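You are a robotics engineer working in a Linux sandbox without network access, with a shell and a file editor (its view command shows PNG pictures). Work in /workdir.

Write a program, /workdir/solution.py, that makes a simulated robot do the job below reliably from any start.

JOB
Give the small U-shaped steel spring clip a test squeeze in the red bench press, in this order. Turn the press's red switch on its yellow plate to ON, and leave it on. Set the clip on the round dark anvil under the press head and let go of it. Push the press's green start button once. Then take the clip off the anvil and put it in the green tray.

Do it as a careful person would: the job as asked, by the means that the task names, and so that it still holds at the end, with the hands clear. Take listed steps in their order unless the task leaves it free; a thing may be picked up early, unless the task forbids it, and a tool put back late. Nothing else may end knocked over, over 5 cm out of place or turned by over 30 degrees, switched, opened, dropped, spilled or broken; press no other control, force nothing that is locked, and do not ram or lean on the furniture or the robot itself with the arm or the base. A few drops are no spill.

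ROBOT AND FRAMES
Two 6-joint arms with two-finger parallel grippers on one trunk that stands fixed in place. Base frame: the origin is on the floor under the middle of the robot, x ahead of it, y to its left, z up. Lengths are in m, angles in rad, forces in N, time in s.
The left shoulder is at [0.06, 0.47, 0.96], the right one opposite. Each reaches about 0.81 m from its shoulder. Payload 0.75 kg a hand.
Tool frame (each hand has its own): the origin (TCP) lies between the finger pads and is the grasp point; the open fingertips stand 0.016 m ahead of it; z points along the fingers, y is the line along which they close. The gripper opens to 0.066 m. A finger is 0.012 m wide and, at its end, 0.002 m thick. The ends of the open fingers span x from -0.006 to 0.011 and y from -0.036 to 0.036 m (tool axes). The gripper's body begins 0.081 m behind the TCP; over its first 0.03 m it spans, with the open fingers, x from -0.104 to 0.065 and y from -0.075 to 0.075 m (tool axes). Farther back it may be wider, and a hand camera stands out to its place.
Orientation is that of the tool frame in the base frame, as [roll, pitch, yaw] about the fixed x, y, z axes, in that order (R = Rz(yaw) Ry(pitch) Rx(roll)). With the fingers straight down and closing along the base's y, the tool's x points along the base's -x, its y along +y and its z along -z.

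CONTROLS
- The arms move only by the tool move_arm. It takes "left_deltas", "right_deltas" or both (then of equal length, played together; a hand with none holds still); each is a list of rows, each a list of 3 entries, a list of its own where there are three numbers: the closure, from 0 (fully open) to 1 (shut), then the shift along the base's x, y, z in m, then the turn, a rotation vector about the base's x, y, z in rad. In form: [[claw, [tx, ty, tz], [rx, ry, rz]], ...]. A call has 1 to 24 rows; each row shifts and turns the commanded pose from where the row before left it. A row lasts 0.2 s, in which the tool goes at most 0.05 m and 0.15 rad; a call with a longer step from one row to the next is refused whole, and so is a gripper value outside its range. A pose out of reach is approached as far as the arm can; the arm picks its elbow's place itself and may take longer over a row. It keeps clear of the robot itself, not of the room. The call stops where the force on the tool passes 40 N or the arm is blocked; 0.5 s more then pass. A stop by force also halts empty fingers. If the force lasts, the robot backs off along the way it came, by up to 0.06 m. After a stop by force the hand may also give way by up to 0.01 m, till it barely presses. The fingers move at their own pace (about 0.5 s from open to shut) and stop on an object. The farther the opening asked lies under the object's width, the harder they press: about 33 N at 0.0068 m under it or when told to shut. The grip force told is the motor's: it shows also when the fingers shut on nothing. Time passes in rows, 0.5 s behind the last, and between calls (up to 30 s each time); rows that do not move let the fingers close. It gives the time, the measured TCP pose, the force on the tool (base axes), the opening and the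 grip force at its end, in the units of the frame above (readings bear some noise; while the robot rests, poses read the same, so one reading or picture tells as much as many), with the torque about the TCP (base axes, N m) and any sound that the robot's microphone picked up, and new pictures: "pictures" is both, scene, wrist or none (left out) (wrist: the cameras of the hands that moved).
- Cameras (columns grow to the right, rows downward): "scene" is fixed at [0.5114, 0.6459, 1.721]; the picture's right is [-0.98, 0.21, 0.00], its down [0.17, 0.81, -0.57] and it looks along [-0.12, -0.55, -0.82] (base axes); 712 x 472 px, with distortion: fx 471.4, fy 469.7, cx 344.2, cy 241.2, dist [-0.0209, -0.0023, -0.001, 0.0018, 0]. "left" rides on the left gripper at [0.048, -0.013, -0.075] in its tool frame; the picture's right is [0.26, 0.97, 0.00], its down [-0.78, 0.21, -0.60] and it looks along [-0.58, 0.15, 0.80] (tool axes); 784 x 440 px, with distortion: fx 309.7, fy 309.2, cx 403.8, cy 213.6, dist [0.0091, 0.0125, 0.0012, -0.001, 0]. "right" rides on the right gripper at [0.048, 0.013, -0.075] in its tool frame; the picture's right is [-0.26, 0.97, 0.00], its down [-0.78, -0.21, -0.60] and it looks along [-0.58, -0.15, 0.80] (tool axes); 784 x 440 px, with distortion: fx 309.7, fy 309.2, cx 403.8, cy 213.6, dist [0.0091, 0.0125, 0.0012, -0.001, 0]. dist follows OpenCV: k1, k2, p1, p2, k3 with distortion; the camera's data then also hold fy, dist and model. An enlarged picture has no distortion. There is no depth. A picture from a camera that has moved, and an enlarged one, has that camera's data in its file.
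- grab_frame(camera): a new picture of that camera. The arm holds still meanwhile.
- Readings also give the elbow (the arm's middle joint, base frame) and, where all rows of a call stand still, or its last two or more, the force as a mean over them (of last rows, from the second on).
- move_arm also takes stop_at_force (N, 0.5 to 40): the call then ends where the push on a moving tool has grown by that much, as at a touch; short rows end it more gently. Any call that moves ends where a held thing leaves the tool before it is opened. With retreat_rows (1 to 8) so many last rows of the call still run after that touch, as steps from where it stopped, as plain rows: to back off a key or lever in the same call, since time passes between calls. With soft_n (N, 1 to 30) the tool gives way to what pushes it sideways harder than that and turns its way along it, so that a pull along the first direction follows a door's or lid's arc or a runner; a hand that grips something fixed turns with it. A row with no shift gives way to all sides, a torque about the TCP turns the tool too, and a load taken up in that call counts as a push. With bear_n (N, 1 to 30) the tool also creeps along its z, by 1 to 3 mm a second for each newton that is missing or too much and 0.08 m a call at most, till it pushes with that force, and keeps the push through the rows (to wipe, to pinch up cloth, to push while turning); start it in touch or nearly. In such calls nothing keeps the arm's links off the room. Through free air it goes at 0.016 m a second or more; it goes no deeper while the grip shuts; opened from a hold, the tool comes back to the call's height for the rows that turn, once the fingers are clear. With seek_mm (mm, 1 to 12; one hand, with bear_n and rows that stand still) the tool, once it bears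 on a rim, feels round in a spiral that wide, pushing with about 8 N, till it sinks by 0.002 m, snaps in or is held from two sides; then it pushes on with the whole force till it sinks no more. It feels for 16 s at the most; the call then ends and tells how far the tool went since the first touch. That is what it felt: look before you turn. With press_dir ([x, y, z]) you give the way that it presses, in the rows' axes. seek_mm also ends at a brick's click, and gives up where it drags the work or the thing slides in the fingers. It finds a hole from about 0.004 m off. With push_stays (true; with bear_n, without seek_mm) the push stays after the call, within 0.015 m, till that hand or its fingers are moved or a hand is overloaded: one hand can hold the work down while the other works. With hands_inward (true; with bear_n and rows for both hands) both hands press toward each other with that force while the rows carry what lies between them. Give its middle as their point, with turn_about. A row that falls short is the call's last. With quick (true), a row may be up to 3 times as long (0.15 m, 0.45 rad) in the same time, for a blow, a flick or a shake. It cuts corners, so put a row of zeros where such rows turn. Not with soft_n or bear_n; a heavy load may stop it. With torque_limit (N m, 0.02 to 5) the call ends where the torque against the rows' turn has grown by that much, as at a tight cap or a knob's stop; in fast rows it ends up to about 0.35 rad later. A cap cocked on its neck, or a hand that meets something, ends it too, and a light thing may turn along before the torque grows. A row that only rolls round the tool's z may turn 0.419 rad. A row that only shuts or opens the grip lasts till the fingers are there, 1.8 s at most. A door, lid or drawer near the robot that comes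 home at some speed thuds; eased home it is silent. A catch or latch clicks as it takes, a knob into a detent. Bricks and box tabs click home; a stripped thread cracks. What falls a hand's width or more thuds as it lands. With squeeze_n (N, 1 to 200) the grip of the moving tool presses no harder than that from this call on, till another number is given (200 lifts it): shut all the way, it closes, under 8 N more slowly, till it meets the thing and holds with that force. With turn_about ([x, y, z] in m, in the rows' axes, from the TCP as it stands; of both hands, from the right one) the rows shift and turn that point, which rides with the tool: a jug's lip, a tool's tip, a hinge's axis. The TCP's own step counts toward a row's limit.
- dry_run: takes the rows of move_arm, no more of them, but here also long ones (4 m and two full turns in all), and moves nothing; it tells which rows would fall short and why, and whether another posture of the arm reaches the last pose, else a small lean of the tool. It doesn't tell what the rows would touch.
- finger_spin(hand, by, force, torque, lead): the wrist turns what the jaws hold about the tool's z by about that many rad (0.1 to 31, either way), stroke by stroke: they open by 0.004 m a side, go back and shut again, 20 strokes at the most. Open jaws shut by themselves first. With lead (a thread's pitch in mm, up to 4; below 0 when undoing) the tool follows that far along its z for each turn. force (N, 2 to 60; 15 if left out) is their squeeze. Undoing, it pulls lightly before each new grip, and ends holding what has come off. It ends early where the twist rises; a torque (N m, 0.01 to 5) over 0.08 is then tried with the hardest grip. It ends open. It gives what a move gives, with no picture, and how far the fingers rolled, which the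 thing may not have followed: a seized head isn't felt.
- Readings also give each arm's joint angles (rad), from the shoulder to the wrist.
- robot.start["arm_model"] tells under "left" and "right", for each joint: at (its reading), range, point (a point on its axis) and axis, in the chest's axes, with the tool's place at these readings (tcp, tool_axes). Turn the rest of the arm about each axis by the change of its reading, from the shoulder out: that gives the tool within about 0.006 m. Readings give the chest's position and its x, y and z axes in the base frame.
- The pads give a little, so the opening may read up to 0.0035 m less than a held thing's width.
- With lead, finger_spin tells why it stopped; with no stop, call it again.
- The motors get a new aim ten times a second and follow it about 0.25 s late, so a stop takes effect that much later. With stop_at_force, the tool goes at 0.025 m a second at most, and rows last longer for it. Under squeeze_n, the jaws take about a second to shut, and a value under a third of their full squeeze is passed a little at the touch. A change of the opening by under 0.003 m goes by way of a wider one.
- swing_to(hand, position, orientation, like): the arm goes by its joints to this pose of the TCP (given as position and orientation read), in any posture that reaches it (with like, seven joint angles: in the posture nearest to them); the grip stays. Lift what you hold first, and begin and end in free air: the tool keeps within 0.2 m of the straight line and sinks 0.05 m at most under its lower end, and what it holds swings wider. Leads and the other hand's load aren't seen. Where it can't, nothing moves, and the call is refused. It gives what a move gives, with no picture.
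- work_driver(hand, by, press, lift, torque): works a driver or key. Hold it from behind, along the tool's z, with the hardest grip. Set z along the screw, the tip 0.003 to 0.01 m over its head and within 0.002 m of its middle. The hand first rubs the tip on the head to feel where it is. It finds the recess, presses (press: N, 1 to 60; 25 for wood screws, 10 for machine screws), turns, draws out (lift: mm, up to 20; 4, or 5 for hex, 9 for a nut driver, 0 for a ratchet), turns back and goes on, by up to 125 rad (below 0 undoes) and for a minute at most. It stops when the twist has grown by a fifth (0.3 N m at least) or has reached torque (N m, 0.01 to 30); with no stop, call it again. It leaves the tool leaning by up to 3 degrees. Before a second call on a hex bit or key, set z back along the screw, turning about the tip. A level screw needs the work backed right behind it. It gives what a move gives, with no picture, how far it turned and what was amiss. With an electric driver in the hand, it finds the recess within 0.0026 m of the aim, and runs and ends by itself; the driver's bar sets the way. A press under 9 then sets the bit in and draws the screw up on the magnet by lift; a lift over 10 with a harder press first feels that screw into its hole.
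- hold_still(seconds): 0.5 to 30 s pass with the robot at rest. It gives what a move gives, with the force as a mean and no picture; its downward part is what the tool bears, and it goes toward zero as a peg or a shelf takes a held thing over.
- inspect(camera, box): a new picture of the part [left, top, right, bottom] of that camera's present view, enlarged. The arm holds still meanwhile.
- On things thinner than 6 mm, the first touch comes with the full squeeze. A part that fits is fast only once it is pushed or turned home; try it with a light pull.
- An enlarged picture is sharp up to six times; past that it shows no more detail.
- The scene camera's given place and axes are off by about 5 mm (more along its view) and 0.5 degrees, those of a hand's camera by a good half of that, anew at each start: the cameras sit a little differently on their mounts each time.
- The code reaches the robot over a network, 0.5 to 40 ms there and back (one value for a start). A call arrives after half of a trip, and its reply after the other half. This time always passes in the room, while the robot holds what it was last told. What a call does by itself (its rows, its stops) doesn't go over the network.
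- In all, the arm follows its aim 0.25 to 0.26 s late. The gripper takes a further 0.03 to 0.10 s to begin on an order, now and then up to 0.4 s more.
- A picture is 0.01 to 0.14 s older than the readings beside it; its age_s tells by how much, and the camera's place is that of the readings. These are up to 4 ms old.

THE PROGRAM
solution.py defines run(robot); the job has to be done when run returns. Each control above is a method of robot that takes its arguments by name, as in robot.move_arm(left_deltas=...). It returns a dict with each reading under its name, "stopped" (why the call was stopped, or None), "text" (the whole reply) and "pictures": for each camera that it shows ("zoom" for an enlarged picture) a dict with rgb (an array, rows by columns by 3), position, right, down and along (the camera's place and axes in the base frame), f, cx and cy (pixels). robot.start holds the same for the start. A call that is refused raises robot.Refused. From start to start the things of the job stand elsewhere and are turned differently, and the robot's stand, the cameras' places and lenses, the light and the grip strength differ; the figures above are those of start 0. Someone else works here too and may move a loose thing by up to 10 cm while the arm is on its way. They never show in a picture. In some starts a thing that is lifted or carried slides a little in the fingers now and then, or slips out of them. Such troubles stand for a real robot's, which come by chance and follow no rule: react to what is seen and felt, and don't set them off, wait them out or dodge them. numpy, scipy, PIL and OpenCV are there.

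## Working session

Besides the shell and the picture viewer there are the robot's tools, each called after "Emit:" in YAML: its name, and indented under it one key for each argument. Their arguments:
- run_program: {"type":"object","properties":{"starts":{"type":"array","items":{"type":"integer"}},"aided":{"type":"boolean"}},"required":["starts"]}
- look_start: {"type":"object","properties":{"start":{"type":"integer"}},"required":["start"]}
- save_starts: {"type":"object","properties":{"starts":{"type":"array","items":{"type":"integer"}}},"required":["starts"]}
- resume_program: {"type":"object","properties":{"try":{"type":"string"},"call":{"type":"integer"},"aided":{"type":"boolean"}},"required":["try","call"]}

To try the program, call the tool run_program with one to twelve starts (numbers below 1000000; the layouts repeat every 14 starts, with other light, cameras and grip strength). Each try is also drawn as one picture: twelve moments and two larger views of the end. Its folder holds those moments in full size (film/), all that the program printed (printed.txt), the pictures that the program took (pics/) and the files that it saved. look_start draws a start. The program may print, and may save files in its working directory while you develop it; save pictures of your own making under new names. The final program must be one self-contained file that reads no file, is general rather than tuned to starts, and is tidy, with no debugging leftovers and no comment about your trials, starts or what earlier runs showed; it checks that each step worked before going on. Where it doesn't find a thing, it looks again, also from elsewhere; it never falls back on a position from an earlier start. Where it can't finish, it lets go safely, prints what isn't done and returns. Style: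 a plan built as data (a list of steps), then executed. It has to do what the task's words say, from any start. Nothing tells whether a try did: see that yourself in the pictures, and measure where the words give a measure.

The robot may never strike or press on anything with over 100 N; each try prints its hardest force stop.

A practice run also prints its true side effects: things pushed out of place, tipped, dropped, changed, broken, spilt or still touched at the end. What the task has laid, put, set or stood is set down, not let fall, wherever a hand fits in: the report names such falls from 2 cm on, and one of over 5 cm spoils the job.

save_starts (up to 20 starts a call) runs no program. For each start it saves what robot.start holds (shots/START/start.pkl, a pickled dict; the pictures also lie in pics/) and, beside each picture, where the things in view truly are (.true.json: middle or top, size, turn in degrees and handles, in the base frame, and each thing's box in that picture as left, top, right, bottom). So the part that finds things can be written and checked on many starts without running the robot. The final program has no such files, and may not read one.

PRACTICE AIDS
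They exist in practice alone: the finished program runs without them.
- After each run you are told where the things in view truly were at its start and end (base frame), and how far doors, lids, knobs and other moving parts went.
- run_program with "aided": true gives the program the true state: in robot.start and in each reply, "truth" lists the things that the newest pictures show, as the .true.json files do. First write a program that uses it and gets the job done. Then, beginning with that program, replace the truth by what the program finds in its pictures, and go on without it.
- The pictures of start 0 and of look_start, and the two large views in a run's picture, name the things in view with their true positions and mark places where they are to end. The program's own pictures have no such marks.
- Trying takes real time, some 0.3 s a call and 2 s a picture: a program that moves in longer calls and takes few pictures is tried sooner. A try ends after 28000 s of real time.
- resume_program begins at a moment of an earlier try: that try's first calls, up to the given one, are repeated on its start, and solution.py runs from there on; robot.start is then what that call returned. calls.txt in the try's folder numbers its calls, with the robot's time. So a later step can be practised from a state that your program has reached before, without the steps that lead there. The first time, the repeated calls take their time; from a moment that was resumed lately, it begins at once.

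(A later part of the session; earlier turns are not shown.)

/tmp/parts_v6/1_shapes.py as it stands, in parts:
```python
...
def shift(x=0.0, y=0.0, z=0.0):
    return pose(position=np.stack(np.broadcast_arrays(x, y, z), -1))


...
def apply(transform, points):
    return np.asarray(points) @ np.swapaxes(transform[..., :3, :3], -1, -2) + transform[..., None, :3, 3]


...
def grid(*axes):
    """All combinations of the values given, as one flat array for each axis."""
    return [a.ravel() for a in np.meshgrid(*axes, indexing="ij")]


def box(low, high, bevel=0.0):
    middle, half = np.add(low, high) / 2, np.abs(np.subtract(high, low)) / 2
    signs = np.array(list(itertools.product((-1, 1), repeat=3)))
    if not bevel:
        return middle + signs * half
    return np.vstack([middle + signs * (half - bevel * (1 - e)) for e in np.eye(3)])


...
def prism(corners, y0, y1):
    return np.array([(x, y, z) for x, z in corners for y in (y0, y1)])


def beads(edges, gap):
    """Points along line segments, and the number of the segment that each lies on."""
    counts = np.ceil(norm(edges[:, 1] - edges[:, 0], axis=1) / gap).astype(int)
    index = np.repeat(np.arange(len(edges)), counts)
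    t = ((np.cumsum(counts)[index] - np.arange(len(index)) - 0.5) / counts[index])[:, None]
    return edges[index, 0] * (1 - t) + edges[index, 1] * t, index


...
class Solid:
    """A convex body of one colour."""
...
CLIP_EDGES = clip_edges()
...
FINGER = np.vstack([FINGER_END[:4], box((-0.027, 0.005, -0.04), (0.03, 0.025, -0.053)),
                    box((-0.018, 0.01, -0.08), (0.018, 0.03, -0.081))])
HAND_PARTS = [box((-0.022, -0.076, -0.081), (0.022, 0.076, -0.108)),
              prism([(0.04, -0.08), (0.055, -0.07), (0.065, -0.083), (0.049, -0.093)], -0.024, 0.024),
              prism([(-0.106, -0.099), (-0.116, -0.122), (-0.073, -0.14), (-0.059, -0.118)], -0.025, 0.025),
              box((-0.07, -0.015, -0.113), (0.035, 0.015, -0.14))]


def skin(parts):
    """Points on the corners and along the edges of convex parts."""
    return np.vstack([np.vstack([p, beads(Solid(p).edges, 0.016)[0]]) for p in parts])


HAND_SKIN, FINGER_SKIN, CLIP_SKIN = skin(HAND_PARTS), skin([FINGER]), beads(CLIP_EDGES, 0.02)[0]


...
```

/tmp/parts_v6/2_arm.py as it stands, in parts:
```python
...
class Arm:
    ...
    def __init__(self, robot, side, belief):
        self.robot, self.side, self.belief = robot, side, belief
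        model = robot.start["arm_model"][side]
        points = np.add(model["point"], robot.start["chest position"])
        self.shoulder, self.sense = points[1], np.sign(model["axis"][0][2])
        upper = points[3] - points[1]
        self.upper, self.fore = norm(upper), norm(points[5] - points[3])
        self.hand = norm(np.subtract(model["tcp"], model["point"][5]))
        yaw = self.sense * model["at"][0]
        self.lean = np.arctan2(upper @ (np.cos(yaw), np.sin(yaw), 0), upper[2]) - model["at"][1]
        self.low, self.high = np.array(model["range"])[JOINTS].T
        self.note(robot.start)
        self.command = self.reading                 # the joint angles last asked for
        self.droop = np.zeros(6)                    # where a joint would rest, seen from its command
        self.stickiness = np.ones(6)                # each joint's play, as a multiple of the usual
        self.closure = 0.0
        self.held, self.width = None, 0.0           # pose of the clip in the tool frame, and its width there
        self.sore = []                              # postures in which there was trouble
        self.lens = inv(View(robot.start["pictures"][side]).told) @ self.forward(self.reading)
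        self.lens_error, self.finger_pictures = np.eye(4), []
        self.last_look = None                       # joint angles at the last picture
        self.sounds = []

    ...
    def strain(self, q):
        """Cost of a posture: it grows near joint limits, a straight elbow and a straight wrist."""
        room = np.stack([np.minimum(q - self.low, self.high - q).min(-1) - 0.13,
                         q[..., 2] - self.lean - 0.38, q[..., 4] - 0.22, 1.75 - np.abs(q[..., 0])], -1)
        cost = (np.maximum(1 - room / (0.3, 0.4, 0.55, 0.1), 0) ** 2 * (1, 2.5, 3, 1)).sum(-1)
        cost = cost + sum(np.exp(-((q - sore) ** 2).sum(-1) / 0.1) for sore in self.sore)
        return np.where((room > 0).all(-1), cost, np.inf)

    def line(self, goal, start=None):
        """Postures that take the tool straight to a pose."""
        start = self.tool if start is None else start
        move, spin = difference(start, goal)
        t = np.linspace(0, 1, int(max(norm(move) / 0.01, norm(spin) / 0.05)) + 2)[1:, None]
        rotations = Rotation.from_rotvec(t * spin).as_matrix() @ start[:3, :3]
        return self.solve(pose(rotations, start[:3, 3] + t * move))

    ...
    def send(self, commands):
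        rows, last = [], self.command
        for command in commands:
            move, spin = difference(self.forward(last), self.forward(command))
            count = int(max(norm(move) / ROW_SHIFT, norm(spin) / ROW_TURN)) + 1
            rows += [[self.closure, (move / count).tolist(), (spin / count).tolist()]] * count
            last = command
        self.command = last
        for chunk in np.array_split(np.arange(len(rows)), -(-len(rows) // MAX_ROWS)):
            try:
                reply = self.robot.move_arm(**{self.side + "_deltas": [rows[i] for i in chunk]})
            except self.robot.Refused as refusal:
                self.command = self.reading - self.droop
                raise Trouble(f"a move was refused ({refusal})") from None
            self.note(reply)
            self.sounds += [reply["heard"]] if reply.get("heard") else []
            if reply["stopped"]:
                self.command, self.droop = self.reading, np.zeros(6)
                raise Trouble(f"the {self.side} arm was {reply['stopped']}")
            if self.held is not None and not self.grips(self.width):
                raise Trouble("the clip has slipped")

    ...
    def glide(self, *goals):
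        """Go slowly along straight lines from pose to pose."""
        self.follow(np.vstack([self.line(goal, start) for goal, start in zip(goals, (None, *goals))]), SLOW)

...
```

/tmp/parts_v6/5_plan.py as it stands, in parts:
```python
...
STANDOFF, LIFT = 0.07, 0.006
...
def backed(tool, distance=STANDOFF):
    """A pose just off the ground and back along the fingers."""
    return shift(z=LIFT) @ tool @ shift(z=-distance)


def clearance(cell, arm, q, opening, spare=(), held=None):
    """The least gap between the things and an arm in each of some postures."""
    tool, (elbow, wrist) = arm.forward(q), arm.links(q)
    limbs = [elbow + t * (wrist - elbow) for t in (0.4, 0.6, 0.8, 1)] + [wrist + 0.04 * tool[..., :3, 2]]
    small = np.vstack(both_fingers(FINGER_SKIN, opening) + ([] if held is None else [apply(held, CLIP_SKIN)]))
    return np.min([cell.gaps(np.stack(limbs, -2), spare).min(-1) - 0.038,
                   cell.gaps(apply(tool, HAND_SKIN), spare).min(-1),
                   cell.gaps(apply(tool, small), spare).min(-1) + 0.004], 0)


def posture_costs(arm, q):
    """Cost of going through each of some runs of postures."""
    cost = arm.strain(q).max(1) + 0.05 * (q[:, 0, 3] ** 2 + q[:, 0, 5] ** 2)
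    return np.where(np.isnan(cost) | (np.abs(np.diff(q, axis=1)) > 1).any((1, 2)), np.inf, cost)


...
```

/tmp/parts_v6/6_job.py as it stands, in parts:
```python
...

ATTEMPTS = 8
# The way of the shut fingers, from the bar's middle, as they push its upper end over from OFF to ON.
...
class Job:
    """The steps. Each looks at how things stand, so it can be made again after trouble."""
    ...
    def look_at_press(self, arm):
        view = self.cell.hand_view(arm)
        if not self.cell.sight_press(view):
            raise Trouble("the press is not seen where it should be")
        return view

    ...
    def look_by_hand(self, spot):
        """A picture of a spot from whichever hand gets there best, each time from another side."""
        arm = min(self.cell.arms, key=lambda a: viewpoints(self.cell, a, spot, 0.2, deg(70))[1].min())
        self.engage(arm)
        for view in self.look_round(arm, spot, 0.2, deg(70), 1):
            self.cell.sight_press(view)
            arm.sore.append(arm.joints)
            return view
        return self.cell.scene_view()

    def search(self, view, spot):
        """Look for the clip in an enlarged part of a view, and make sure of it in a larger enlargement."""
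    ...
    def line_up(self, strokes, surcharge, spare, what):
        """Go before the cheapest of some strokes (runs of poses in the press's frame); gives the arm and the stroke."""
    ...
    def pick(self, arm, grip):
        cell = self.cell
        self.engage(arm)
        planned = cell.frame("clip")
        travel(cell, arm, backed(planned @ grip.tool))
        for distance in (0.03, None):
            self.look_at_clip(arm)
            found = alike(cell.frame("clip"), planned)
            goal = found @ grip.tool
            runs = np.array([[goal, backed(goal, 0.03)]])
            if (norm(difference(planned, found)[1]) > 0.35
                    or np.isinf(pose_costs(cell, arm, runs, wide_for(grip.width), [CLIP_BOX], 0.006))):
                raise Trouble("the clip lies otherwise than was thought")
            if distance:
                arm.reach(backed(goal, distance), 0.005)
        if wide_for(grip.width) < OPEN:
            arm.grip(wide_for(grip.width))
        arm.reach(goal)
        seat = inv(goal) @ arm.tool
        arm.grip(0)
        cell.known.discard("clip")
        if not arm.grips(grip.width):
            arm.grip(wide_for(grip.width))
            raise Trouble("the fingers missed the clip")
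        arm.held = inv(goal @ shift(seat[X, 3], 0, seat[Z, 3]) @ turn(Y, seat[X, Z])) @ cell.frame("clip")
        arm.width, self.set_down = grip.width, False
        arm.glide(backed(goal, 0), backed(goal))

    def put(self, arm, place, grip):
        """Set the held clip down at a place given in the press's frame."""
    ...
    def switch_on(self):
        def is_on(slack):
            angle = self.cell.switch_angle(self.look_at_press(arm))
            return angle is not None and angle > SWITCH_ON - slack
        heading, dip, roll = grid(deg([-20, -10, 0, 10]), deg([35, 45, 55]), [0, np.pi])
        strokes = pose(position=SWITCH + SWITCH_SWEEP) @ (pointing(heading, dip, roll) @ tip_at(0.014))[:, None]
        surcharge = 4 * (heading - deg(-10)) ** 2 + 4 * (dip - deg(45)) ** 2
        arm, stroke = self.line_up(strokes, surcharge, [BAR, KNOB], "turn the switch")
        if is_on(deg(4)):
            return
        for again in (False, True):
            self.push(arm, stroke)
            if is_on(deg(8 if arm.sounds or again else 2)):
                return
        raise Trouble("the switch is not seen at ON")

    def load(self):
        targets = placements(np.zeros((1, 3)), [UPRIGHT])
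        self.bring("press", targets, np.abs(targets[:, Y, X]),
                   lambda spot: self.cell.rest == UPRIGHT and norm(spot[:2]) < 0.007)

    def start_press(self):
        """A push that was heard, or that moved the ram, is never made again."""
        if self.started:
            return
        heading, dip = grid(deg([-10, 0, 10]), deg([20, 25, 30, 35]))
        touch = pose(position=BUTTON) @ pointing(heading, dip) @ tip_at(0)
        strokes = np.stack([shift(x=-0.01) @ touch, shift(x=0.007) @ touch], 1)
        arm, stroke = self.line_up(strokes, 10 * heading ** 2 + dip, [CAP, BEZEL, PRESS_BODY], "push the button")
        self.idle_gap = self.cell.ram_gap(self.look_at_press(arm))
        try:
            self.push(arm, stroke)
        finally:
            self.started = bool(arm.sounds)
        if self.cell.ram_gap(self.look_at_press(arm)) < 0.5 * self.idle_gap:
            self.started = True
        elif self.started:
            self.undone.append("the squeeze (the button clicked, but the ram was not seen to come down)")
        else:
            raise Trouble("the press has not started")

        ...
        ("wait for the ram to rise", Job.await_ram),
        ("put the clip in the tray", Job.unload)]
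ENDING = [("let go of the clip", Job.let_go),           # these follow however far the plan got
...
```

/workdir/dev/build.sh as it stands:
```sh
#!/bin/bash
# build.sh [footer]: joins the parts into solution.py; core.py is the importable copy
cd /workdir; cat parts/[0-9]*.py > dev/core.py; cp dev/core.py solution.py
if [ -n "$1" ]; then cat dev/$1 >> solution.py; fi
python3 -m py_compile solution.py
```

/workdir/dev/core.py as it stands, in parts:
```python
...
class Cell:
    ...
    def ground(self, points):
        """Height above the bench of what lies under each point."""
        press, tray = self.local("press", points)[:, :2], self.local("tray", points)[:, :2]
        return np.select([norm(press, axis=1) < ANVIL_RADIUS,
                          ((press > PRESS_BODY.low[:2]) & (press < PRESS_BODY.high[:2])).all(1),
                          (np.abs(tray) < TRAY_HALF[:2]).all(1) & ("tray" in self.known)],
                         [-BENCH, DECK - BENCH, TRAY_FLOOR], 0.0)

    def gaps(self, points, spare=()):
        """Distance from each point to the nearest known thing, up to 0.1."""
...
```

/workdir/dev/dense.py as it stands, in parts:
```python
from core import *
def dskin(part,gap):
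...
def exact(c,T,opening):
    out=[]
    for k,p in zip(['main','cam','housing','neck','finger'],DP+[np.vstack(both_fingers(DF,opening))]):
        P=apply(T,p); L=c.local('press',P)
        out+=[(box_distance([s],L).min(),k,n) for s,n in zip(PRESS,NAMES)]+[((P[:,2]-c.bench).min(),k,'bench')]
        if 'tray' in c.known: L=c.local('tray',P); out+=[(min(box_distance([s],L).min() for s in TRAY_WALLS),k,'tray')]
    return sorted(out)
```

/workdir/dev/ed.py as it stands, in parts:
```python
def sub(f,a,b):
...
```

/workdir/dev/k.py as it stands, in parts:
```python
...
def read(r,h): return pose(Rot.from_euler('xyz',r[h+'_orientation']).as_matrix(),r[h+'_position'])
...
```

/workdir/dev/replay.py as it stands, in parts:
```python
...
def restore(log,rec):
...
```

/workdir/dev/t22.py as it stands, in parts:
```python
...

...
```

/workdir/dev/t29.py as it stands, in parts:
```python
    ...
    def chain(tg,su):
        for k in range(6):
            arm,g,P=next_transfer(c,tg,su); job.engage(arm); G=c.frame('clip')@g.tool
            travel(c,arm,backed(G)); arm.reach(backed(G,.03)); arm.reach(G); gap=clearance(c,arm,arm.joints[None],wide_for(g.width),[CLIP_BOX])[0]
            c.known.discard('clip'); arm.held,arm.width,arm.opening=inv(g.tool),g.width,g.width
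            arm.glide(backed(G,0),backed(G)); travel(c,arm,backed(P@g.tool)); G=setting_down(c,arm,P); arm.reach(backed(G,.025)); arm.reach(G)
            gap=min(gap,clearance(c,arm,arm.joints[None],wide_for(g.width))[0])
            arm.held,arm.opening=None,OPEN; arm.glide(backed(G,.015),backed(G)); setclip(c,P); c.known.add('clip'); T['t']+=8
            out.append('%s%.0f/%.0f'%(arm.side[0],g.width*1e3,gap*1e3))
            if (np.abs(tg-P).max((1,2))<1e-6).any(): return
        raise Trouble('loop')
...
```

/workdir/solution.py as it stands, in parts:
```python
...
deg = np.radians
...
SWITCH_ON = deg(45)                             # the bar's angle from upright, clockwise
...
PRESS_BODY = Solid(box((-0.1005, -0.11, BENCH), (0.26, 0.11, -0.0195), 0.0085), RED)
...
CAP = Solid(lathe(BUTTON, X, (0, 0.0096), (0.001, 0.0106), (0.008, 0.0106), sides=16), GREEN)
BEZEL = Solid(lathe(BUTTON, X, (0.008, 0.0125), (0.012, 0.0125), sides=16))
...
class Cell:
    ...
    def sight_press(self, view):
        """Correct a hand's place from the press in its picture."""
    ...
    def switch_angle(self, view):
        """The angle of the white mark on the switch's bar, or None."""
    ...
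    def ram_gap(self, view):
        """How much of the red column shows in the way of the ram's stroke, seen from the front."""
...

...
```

```bash
cd /workdir; grep -B4 -A1 "force on the tool" runs/022_start50/log.txt | cut -c1-220 | head -40; grep -B3 "force on the tool" runs/018_start0/log.txt runs/013_start3/log.txt | cut -c1-240; cat dev/spy.py
```

```text
 438 c121 185.9   settled [-0.6  0.1  0.3] [ 0.3 -0.2  0.2]
 440 c122 186.8      move_arm r 2 claw 1.00 w 42.8 F [16.6 31.7  3.4] 
 440 c122 186.8    touch err [-0.1 -0.1  0.5  0.2  0.2 -0. ] [-0.2 -2.5 -3.4] {'er switch': 90.0, 'rt button': -0.0, 'ivet snap': 0.0}
 442 c123 188.0      move_arm r 2 claw 0.00 w 66.0 F [ 2.7  3.2 -2. ] 
 444 c124 189.4      move_arm r 13 claw 0.00 w 66.0 F [-15.2 -26.6  -0.9] {'stopped': 'stopped in row 5 (right hand): the force on the tool passed its limit at 40 N (the readings are from after the stop); the commanded p
 444 c124 189.4 PRINT Trouble, trying to put the clip in the tray: the right arm was stopped in row 5 (right hand): the force on the tool passed its limit at 40 N (the readings are from after the stop); the commanded pos
 444 c124 189.4 == recover
 447 c125 191.0      move_arm r 12 claw 0.00 w 66.0 F [-5.  -6.3  1.9] {'stopped': 'stopped in row 5 (right hand): the force on the tool passed its limit at 40 N (the readings are from after the stop); the commanded pose
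 447 c125 191.0 PRINT Trouble, trying to put the clip in the tray: the right arm was stopped in row 5 (right hand): the force on the tool passed its limit at 40 N (the readings are from after the stop); the commanded pos
 447 c125 191.0 == recover
runs/018_start0/log.txt- 324 c118 369.5      move_arm r 2 claw 1.00 w 0.0 F [ 2.2  5.5 -5.4] 
runs/018_start0/log.txt- 327 c119 372.4      move_arm r 12 claw 1.00 w 0.0 F [-6.1 -9.5  4.5] 
runs/018_start0/log.txt- 327 c119 372.4   settled [-0.9  1.9 -0.4] [-0.1  0.1  0.4]
runs/018_start0/log.txt: 328 c120 373.9      move_arm r 3 claw 1.00 w 0.2 F [-2.7  2.8 -2.2] {'stopped': 'stopped in row 3 (right hand): the force on the tool passed its limit at 40 N (the readings are from after the stop); the commanded po
--
runs/013_start3/log.txt-  64 c23   44.7    touch err [-0.3 -1.3 -0.3 -0.3 -0.1  0.1] [ 4.2  0.3 14.9] {'er switch': 30.4, 'rt button': -0.0, 'ivet snap': 0.0}
runs/013_start3/log.txt-  65 c24   46.1      move_arm r 4 claw 1.00 w 0.1 F [ 8.2 29.6 -8.1] 
runs/013_start3/log.txt-  65 c24   46.1    touch err [-0.7 -1.7 -0.5 -0.3  0.3 -0.2] [ 7.2 -1.5 20. ] {'er switch': 41.9, 'rt button': -0.0, 'ivet snap': 0.0}
runs/013_start3/log.txt:  67 c25   47.7      move_arm r 4 claw 1.00 w 0.1 F [-1.  -2.2 -0.7] {'stopped': 'stopped in row 4 (right hand): the force on the tool passed its limit at 40 N (the readings are from after the stop); the commanded po
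"""Development logging: writes log.txt and log.pkl (pictures, state, truth) into the run folder."""
import pickle,time,copy,traceback,numpy as np
def go(G,run,robot):
    np.set_printoptions(precision=1,suppress=True,linewidth=200)
    f=open('log.txt','w'); t0=time.time(); S=dict(n=0,pic=0,truth={},last=None,clock=0,job=None); recs=[]
    def L(*a): print('%4.0f c%-3d %5.1f'%(time.time()-t0,S['n'],S['clock']),*a,file=f); f.flush()
    def note(r):
        for t in r.get('truth') or []: S['truth'][t['name']]=t
        S['clock']=r.get('clock',S['clock'])
    note(robot.start); c0=time.process_time(),time.thread_time()
    class Proxy:
        start=robot.start; Refused=robot.Refused
        def __getattr__(s,name):
            def call(**k):
                r=getattr(robot,name)(**k); S['n']+=1; note(r)
                if r.get('pictures'): S['pic']+=1; S['last']=list(r['pictures'].values())[0]
                if name in('move_arm','hold_still'):
                    extra={k2:v for k2,v in r.items() if not k2.startswith(('left','right','chest')) and k2 not in('clock','text','truth','pictures','stops so far') and v}
                    h='left' if 'left_deltas' in k else 'right'; rows=k.get(h+'_deltas',[])
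                    L('    ',name,h[0],len(rows),'claw %.2f'%(rows[-1][0] if rows else 0),'w %.1f'%(1e3*r[h+'_gripper_width']),'F',np.array(r[h+'_ft_force']),extra or '')
                return r
            return call
    Cell,Job,Arm=G['Cell'],G['Job'],G['Arm']
    def state(c): return dict(mean=c.belief.mean.copy(),cov=c.belief.cov.copy(),known=set(c.known),rest=c.rest,support=c.support,arms=[{k:copy.copy(getattr(a,k)) for k in('reading','opening','held','lens','lens_error')} for a in c.arms])
    def cliperr(c):
        t=S['truth'].get('u-shaped spacer'); a=S['truth'].get('rivet anvil')
        if not t or not a or 'top' not in a: return 'at %s'%(c.frame('clip')[:3,3]*1e3)
        e=c.local('press',[c.frame('clip')[:3,3]])[0]-(np.array(t['centre'])-a['top'])
        return 'err %s yaw %.1f (true %s %s tilt %s)'%(e*1e3,(np.degrees(c.belief['clip'][2]-c.belief['press'][2])-t['yaw']+180)%360-180,(np.array(t['centre'])-a['top'])*1e3,t['yaw'],t.get('tilt'))
    def wrap(cls,name,after,before=None):
        if not hasattr(cls,name) and not (isinstance(cls,dict) and name in cls): return
        fn=cls[name] if isinstance(cls,dict) else getattr(cls,name)
        def w(*a,**k):
            pre=before(*a,**k) if before else None; t=time.time()
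            r=fn(*a,**k)
            if after: after(r,pre,time.time()-t,*a,**k)
            return r
        if isinstance(cls,dict): cls[name]=w
        else: setattr(cls,name,w)
    def viewed(r,pre,t,c,*a,**k):
        if r is not None: r.pic=S['last']; r.no=S['pic']; r.side=a[0].side if a and hasattr(a[0],'side') else None; r.truth=copy.deepcopy(S['truth'])
    wrap(Cell,'scene_view',viewed); wrap(Cell,'hand_view',viewed)
    def zoomed(r,pre,t,c,v,m,rad):
        if r is not None: r.pic=S['last']; r.no=S['pic']; r.side=v.side; r.truth=copy.deepcopy(S['truth'])
    wrap(Cell,'enlarged',zoomed)
    def rec(kind,view,pre,args,res): recs.append(dict(kind=kind,pic=view.pic,no=view.no,side=view.side,state=pre,args=args,res=res,truth=view.truth,hidden=np.packbits(view.hidden)))
    wrap(Cell,'find',lambda r,pre,t,c,v,n:(rec('find',v,pre,n,r),L('find',n,'#%d'%v.no,r,c.belief[n]*[1e3,1e3,57.3],'t%.1f'%t)),lambda c,*a:state(c))
    last={}
    wrap(G['Belief'],'fit',lambda r,*a,**k:last.setdefault('fits',[]).append(r))
    def sp(r,pre,t,c,v):
        if not v.side: return
        rec('press',v,pre,None,r); arm=[a for a in c.arms if a.side==v.side][0]; b=copy.copy(c.belief); b.mean=pre['mean']
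        rel=lambda b:(np.linalg.inv(c.frame('press',b))@arm.forward(arm.reading+b[arm.side]))
        m,s=G['difference'](rel(b),rel(c.belief))
        L('press #%d'%v.no,r,['%.2f/%d'%(x.share,x.count) for x in last['fits'][-1:]],'moved',m*1e3,np.degrees(s),'dq',np.degrees(c.belief[arm.side]),'lens',arm.lens_error[:3,3]*1e3,'t%.1f'%t)
    wrap(Cell,'sight_press',sp,lambda c,*a:state(c))
    def q(c):
        fs=last.pop('cfits',[]); f=max(fs,key=G['quality']) if fs else None
        return 'q %.2f %.2f %d'%((G['quality'](f),f.share,f.count) if f else (0,0,0))
    wrap(G,'fit_clip',lambda r,*a,**k:last.setdefault('cfits',[]).append(r))
    wrap(G,'cheapest',lambda r,pre,t,costs,what:last.__setitem__('total',float(np.min(costs))))
    wrap(Cell,'spot_clip',lambda r,pre,t,c,v,*a,**k:(rec('clip',v,pre,a,r),L('clip #%d'%v.no,v.side,r,q(c),'rest',c.rest,cliperr(c) if r else '','t%.1f'%t)),lambda c,*a,**k:state(c))
    def sh(r,pre,t,c,arm,v):
        rec('held',v,pre,None,r); h=pre['arms'][c.arms.index(arm)]['held']; m,s=G['difference'](h,arm.held); L('held #%d'%v.no,r,q(c),'slid',m*1e3,np.degrees(s),'t%.1f'%t)
    wrap(Cell,'sight_held',sh,lambda c,*a:state(c))
    wrap(Cell,'switch_angle',lambda r,pre,t,c,v:(rec('switch',v,pre,None,r),L('switch #%d'%v.no,None if r is None else round(np.degrees(r)),'true',S['truth'].get('rivet press power switch',{}).get('now'))),lambda c,*a:state(c))
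    wrap(Cell,'ram_gap',lambda r,pre,t,c,v:L('ram gap %.2f'%r,'true',S['truth'].get('rivet snap',{}).get('now')))
    wrap(Cell,'follow_tray',lambda r,pre,t,c:L('tray',c.belief['tray']*[1e3,1e3,57.3],['%.2f/%d'%(x.share,x.count) for x in last['fits'][-1:]],'t%.1f'%t))
    def d(arm,T): return '(%.2f,%.2f,%.2f) h%.0f d%.0f q%s'%(*T[:3,3],np.degrees(np.arctan2(T[1,2],T[0,2])),np.degrees(np.arcsin(-T[2,2])),np.degrees(arm.solve(T)).round().astype(int))
    wrap(G,'next_transfer',lambda r,pre,t,c,*a:L('PLAN',r[0].side,'w%.0f'%(r[1].width*1e3),d(r[0],c.frame('clip')@r[1].tool),'->',d(r[0],r[2]@r[1].tool),'tot %.1f t%.1f'%(last['total'],t)))
    wrap(G,'travel',None,lambda c,arm,goal,*a,**k:L('travel',arm.side,d(arm,goal)))
    def st(r,pre,t,arm,goal,*a):
        m,s=G['difference'](arm.tool,goal); L('  settled',m*1e3,np.degrees(s))
    wrap(Arm,'settle',st)
    moves=[]
    def fo(r,pre,t,arm,path,pace,touching=False):
        aim=np.atleast_2d(path)[-1]-arm.belief[arm.side]; moves.append(dict(side=arm.side,aim=aim,c0=pre[0],r0=pre[1],c1=arm.command,r1=arm.reading,touching=touching,n=S['n']))
        if touching: L('   touch err',np.degrees(aim-arm.reading),G['difference'](arm.tool,arm.forward(np.atleast_2d(path)[-1]))[0]*1e3,{k[-9:]:v.get('now') for k,v in S['truth'].items() if k.startswith('rivet') and 'now' in v})
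    wrap(Arm,'follow',fo,lambda arm,*a,**k:(arm.command,arm.reading))
    for n in('pick','put','locate_clip','recover','look_by_hand','let_go'): wrap(Job,n,None,lambda *a,n=n,**k:L('==',n))
    saves={}
    def dump(job):
        c=job.cell
        return copy.deepcopy(dict(cell={k:v for k,v in vars(c).items() if k not in('robot','arms','scene','belief')},mean=c.belief.mean,cov=c.belief.cov,
            arms=[{k:v for k,v in vars(a).items() if k not in('robot','belief')} for a in c.arms],job={k:v for k,v in vars(job).items() if k not in('robot','cell','active')}))
    import os
    if os.path.exists('/workdir/dev/resume.txt') and robot.start.get('clock',0)>0:
        run_name,call=open('/workdir/dev/resume.txt').read().split(); old=pickle.load(open(f'/workdir/runs/{run_name}/log.pkl','rb')); name,sv=old['saves'][int(call)]
        Proxy.start=old['start']; note(old['start']); note(robot.start); init=Job.__init__
        def init2(job,r):
            init(job,r); c=job.cell; vars(c).update(sv['cell']); c.belief.mean,c.belief.cov=sv['mean'],sv['cov']; vars(job).update(sv['job'])
            for a,v in zip(c.arms,sv['arms']): vars(a).update(v)
        Job.__init__=init2; del G['PLAN'][:[p[0] for p in G['PLAN']].index(name)]; S['n']=int(call); del old
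    for i,step in enumerate(G['PLAN']):
        def w(job,*a,fn=step[1],name=step[0]):
            L('=====',name); saves[S['n']]=(name,dump(job))
            return fn(job,*a)
        G['PLAN'][i]=(step[0],w,*step[2:])
    def pr(*a):
        import sys
        L('PRINT',*a); print(*a); e=sys.exc_info()[1]
        if e is not None and not isinstance(e,G['Trouble']): L(traceback.format_exc()); print('BUG',traceback.format_exc()[-400:])
    G['print']=pr
    try: run(Proxy())
    except Exception: L(traceback.format_exc()); print(traceback.format_exc()[-600:])
    finally:
        L('end cpu %.0f thread %.0f'%(time.process_time()-c0[0],time.thread_time()-c0[1])); pickle.dump(dict(start=Proxy.start,recs=recs,moves=moves,saves=saves),open('log.pkl','wb'))
```

```bash
cd /workdir; (python3 dev/t30.py 5 14 none > /tmp/base14.txt 2>&1); python3 - <<'E'
import sys; sys.path.insert(0,'dev')
from ed import sub
sub('parts/1_shapes.py','''HAND_PARTS = [box((-0.022, -0.076, -0.081), (0.022, 0.076, -0.108)),
              prism([(0.04, -0.08), (0.055, -0.07), (0.065, -0.083), (0.049, -0.093)], -0.024, 0.024),
              prism([(-0.106, -0.099), (-0.116, -0.122), (-0.073, -0.14), (-0.059, -0.118)], -0.025, 0.025),
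              box((-0.07, -0.015, -0.113), (0.035, 0.015, -0.14))]


def skin(parts):
    """Points on the corners and along the edges of convex parts."""
    return np.vstack([np.vstack([p, beads(Solid(p).edges, 0.016)[0]]) for p in parts])


HAND_SKIN, FINGER_SKIN, CLIP_SKIN = skin(HAND_PARTS), skin([FINGER]), beads(CLIP_EDGES, 0.02)[0]
''','''HOUSING = prism([(-0.106, -0.099), (-0.116, -0.122), (-0.073, -0.14), (-0.059, -0.118)], -0.025, 0.025)
HAND_PARTS = [HOUSING, box((-0.07, -0.015, -0.113), (0.035, 0.015, -0.14)),
              box((-0.022, -0.076, -0.081), (0.022, 0.076, -0.108)),
              prism([(0.04, -0.08), (0.055, -0.07), (0.065, -0.083), (0.049, -0.093)], -0.024, 0.024)]


def on_edges(part, gap=0.016):
    """Points on the corners and along the edges of a convex part."""
    return np.vstack([part, beads(Solid(part).edges, gap)[0]])


def on_faces(part, gap):
    """Points spread over the faces of a convex part."""
    solid = Solid(part)
    lattice = np.stack(grid(*(np.arange(a + gap / 2, b, gap) for a, b in zip(solid.low, solid.high))), -1)
    heights = lattice @ solid.planes[:, :3].T + solid.planes[:, 3]
    height = heights.max(1)
    return (lattice - height[:, None] * solid.planes[heights.argmax(1), :3])[(height < 0) & (height > -gap)]


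# The housing stands out farthest, so that a corner may meet it anywhere.
HAND_SKIN = np.vstack([on_edges(HOUSING, 0.007), on_faces(HOUSING, 0.009), *map(on_edges, HAND_PARTS[1:])])
FINGER_SKIN, CLIP_SKIN = on_edges(FINGER), beads(CLIP_EDGES, 0.02)[0]
''')
sub('parts/5_plan.py','''                   cell.gaps(apply(tool, HAND_SKIN), spare).min(-1),''','''                   cell.gaps(apply(tool, HAND_SKIN), spare).min(-1) - 0.003,''')
sub('parts/2_arm.py','''        self.sore = []                              # postures in which there was trouble''','''        self.sore = []                              # postures in which there was trouble, each with a cost''')
sub('parts/2_arm.py','''sum(np.exp(-((q - sore) ** 2).sum(-1) / 0.1) for sore in self.sore)
        return np.where((room > 0).all(-1), cost, np.inf)
''','''sum(toll * np.exp(-((q - sore) ** 2).sum(-1) / 0.1) for sore, toll in self.sore)
        return np.where((room > 0).all(-1), cost, np.inf)

    def shun(self, toll):
        """Make postures like the present one dearer."""
        self.sore.append((self.joints, toll))
''')
sub('parts/2_arm.py','''                self.command, self.droop = self.reading, np.zeros(6)
                raise''','''                self.command, self.droop = self.reading, np.zeros(6)
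                if "force" in reply["stopped"]:
                    self.shun(15)
                raise''')
sub('parts/6_job.py','''            arm.sore.append(arm.joints)
            return view''','''            arm.shun(1)
            return view''')
sub('parts/6_job.py','''        arm.sore.append(arm.joints)
        if arm.held''','''        arm.shun(1)
        if arm.held''')
sub('parts/6_job.py','ATTEMPTS = 8','ATTEMPTS = 12')
sub('parts/6_job.py','''        arm.glide(backed(goal, 0), backed(goal))

    def put''','''        arm.glide(backed(goal, 0), lifted(cell, arm, goal))

    def put''')
sub('parts/5_plan.py','''def posture_costs(arm, q):''','''def lifted(cell, arm, tool):
    """Where to take a clip just gripped: as straight up as room and reach allow, so that it stays over its ground."""
    for back in (0, 0.02, 0.04):
        goal = shift(z=STANDOFF - LIFT - back) @ backed(tool, back)
        q = arm.line(goal, backed(tool, 0))
        if np.isfinite(arm.strain(q)).all() and clearance(cell, arm, q, arm.opening, held=arm.held).min() > LIFT:
            return goal
    return backed(tool)


def posture_costs(arm, q):''')
E
bash dev/build.sh; sed -i 's/arm.glide(backed(G,0),backed(G)); travel/Lf=lifted(c,arm,G); out.append("[%.0f]"%(1e3*norm((Lf-G)[:2,3]))); arm.glide(backed(G,0),Lf); travel/' dev/t29.py dev/t30.py
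sed -i "s/\['main','cam','housing','neck','finger'\]/['housing','neck','main','cam','finger']/" dev/dense.py
python3 -c "
import sys; sys.path.insert(0,'dev'); import core; print(len(core.HAND_SKIN))"; time python3 dev/t30.py 5 14 none > /tmp/new14.txt 2>&1; paste -d'\n' /tmp/base14.txt /tmp/new14.txt | sed 's/press.*|//'
```

```text
314
5.0  Sr l44/24 r44/12 Br@131 r44/12 l44/22
5.0  Sr [0] l44/24 [0] r44/9 Br@130 [36] r44/9 [0] l44/24
5.1  Sl l44/12 Bl@87 l44/12
5.1  Sl [0] l44/9 Bl@87 [36] l44/9
5.2  Sr r44/12 Br@91 r44/12 l44/24
5.2  Sr [0] r44/9 Br@87 [36] r44/9 [0] l44/24
5.3  Sl l44/12 Br@88 r44/12 l44/24
5.3  Sl [0] l44/9 Br@88 [36] r44/9 [0] l44/24
5.4  Sr r44/24 r44/12 Br@115 r44/12 l44/24
5.4  Sr [0] r44/24 [0] r44/9 Br@114 [36] r44/9 [0] l44/24
5.5  Sr l44/24 r44/12 Br@130 r44/12 l44/16
5.5  Sr [0] l44/24 [0] r44/9 Br@129 [36] r44/9 [0] l44/13
5.6  Sl l44/12 Br@92 r44/12 l44/24
5.6  Sl [0] l44/9 Br@92 [36] r44/9 [0] l44/24
5.7  Sr r2/10 r44/12 Br@113 r44/12 l44/24
5.7  Sr [23] r2/7 [0] r44/9 Br@112 [36] r44/9 [0] l44/24
5.8  Sl l44/25 r44/12 Br@118 r44/12 l44/24
5.8  Sl [0] l44/25 [0] r44/9 Br@116 [36] r44/9 [0] l44/24
5.9  Sr l44/24 r44/12 Br@133 r44/12 l44/22
5.9  Sr [0] l44/24 [0] r44/9 Br@132 [36] r44/9 [0] l44/21
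5.10  Sr l44/24 r44/12 Br@129 r44/12 l44/9
5.10  Sr [0] l44/24 [0] r44/9 Br@128 [36] r44/9 [0] l44/10
5.11  Sr l44/19 r44/12 Br@138 r44/12 l44/10
5.11  Sr [0] l44/19 [0] r44/9 Br@136 [36] r44/9 [0] l44/8
5.12  Sr r18/8 r44/12 Br@120 r44/12 l44/20
5.12  Sr [0] l2/18 [0] r44/9 Br@129 [36] r44/9 [0] l44/20
5.13  Sr l44/25 r44/12 Br@127 r44/12 l44/24
5.13  Sr [0] l44/25 [0] r44/9 Br@126 [36] r44/9 [0] l44/24
real	2m35.544s
user	2m23.074s
sys	0m3.895s
```

```bash
cd /workdir; python3 - <<'E'
import sys; sys.path.insert(0,'dev')
from ed import sub
sub('parts/5_plan.py','held=arm.held).min() > LIFT:','held=arm.held).min() > 0.015:')
sub('parts/6_job.py','''        arm, stroke = self.line_up(strokes, 10 * heading ** 2 + dip, [CAP, BEZEL, PRESS_BODY], "push the button")
        self.idle_gap = self.cell.ram_gap(self.look_at_press(arm))
''','''        for again in (False, True):
            arm, stroke = self.line_up(strokes, 10 * heading ** 2 + dip, [CAP, BEZEL, PRESS_BODY], "push the button")
            view = self.look_at_press(arm)
            angle = self.cell.switch_angle(view)
            if again or angle is None or angle > SWITCH_ON - deg(10):
                break
            self.switch_on()
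        self.idle_gap = self.cell.ram_gap(view)
''')
sub('parts/6_job.py','''        ("put the clip in the tray", Job.unload)]''','''        ("put the clip in the tray", Job.unload),
        ("see that the switch is still ON", Job.switch_on)]''')
E
bash dev/build.sh; python3 dev/lint.py; awk 'length>120' solution.py
cat > dev/t35.py <<'E'
# switch angle as read from the button's standoff, and from the switch's standoff after the turn
from replay import *
import glob
for f in sorted(glob.glob('/workdir/runs/02[1345]*/log.pkl')):
    run=f.split('/')[-2]; log=load(run); txt=open(f[:-3]+'txt').read().split('\n')
    import re
    try: i=[k for k,l in enumerate(txt) if '===== push the start' in l][0]
    except IndexError: i=None
    out=[re.search(r'switch #\d+ (\S+) true (\S+)',l).groups() for l in txt if 'switch #' in l][1:]
    if i:
        j=[k for k in range(i,len(txt)) if 'ram gap' in txt[k]][0]; no=int(re.search(r'press #(\d+)',txt[j-1]).group(1))
        rec=[r for r in log['recs'] if r['no']==no and r['kind']=='press'][0]; c,v,arm=restore(log,rec); c.sight_press(v); a=c.switch_angle(v)
        out.append(('button',arm.side,None if a is None else round(np.degrees(a))))
    print(run,out)
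E
python3 dev/t35.py; python3 dev/t22.py 0 5 12 2>&1 | grep -E "start|->" | cut -c1-150
```

```text
once: ['run', '__getitem__']
021_start40 [('46', '90.0'), ('button', 'right', 44)]
021_start41 [('46', '90.0'), ('button', 'right', 44)]
021_start42 [('42', '90.0'), ('button', 'right', 44)]
021_start43 [('44', '90.0'), ('button', 'left', 44)]
021_start44 [('42', '90.0'), ('button', 'right', 46)]
021_start45 [('46', '90.0'), ('button', 'right', 44)]
023_start52 [('46', '90.0'), ('button', 'right', 44)]
023_start53 [('42', '90.0'), ('button', 'right', 42)]
023_start54 [('38', '85.0'), ('44', '90.0'), ('button', 'right', 44)]
023_start55 [('42', '90.0'), ('button', 'right', 42)]
023_start61 [('28', '72.7'), ('42', '90.0'), ('button', 'right', 44)]
023_start63 [('30', '75.4'), ('34', '80.1'), ('36', '80.1'), ('46', '90.0'), ('button', 'right', 46)]
024_start41 [('42', '90.0')]
024_start47 [('44', '90.0')]
024_start50 [('42', '90.0')]
024_start54 [('44', '90.0')]
024_start61 [('44', '90.0')]
024_start63 [('42', '90.0')]
025_start56 [('42', '90.0'), ('button', 'right', 44)]
025_start57 [('44', '90.0'), ('button', 'left', 44)]
025_start58 [('42', '90.0')]
025_start59 [('48', '90.0'), ('button', 'right', 46)]
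025_start60 [('42', '90.0')]
025_start62 [('44', '90.0'), ('button', 'right', 46)]
start 0 [ 51. -17.] 6
   l w44 k0.0 (0.45,0.05) h -83 d 75 U s0.0 c24 -> (0.39,0.03) h  -0 d 75 U s0.0 c24 t 0.8 0.8
   r w44 k0.0 (0.38,0.03) h  -0 d 25 U s0.0 c 9 -> (0.50,-0.17) h  -0 d 25 U s0.0 c 9 t 0.4 0.4
   r w44 k0.0 (0.50,-0.17) h  -0 d 25 U s0.0 c 9 -> (0.38,0.03) h  -0 d 25 U s0.0 c 9 t 1.1 1.1
   l w44 k0.0 (0.39,0.03) h  -0 d 65 U s0.0 c24 -> (0.64,0.29) h -49 d 65 U s0.0 c24 t 0.6 0.6
start 5 [ 61. -22.] 6
   l w44 k0.0 (0.53,0.16) h-107 d 45 F s0.0 c21 -> (0.48,0.04) h  15 d 45 F s0.0 c24 t 0.7 0.7
   r w44 k0.0 (0.48,0.04) h  15 d 25 U s0.0 c 9 -> (0.60,-0.22) h   0 d 25 U s0.5 c 9 t 0.4 0.4
   r w44 k0.0 (0.60,-0.22) h   0 d 25 U s0.5 c 9 -> (0.48,0.04) h  15 d 25 U s0.0 c 9 t 0.9 0.9
   l w44 k0.0 (0.48,0.04) h  15 d 45 F s0.0 c24 -> (0.75,0.31) h -24 d 45 F s0.5 c13 t 0.6 0.6
start 12 [ 51. -22.] 3
   l w2 k4.0 (0.49,-0.05) h -50 d 55 U s0.2 c18 -> (0.38,-0.04) h -15 d 55 U s0.0 c23 t 0.9 0.9
   r w44 k0.0 (0.38,-0.02) h -15 d 25 U s0.0 c 9 -> (0.50,-0.22) h   0 d 25 U s0.1 c 9 t 0.3 0.3
   r w44 k0.0 (0.50,-0.22) h   0 d 25 U s0.1 c 9 -> (0.38,0.04) h   0 d 25 U s0.0 c 9 t 1.1 1.1
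   l w44 k0.0 (0.39,0.04) h   0 d 75 U s0.0 c20 -> (0.54,0.20) h -24 d 75 U s0.0 c28 t 0.5 0.5
```

```bash
cd /workdir; (python3 dev/t29.py 1 45 > /tmp/s1.txt 2>&1; python3 dev/t30.py 1 56 tray > /tmp/s3.txt 2>&1) & (python3 dev/t29.py 2 45 > /tmp/s2.txt 2>&1; python3 dev/t30.py 2 56 clip > /tmp/s4.txt 2>&1); wait; wc -l /tmp/s?.txt; grep -h -E "TROUBLE|Error" /tmp/s?.txt
```

```text
Still running in the background as job /tmp/bash_jobs.1000/34b29a1e4964 (pid 8105).
```

```bash
cd /workdir; cat /tmp/bash_jobs.1000/34b29a1e4964/stdout /tmp/bash_jobs.1000/34b29a1e4964/stderr; cmp solution.py dev/core.py && echo "clean build"; diff /tmp/solution_v6.py solution.py | grep -c '^[<>]'
```

```text
   45 /tmp/s1.txt
   45 /tmp/s2.txt
   56 /tmp/s3.txt
   56 /tmp/s4.txt
  202 total
1.7 press [0.61, -0.22] tray [0.08, 0.51] 110 clip [0.06, 0.19] -6 | Sr TROUBLE there is no way to move the clip on from where it is
2.20 press [0.56, -0.27] tray [0.21, 0.36] 72 clip [-0.09, 0.28] 141 | Sr [0] l44/24 [0] r44/9 Br@125 TROUBLE there is no way to move the clip on from where it is
2.26 press [0.51, -0.22] tray [0.03, 0.42] 51 clip [0.09, 0.16] 51 | Sr TROUBLE there is no way to move the clip on from where it is
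clean build
70
```

```bash
cd /workdir; rm -f dev/resume.txt; bash dev/build.sh foot.py; tail -7 solution.py
```

```text
# ==== development footer
import sys as _sys
_sys.path.insert(0, "/workdir/dev")
import spy as _spy
_run = run
def run(robot):
    _spy.go(globals(), _run, robot)
```

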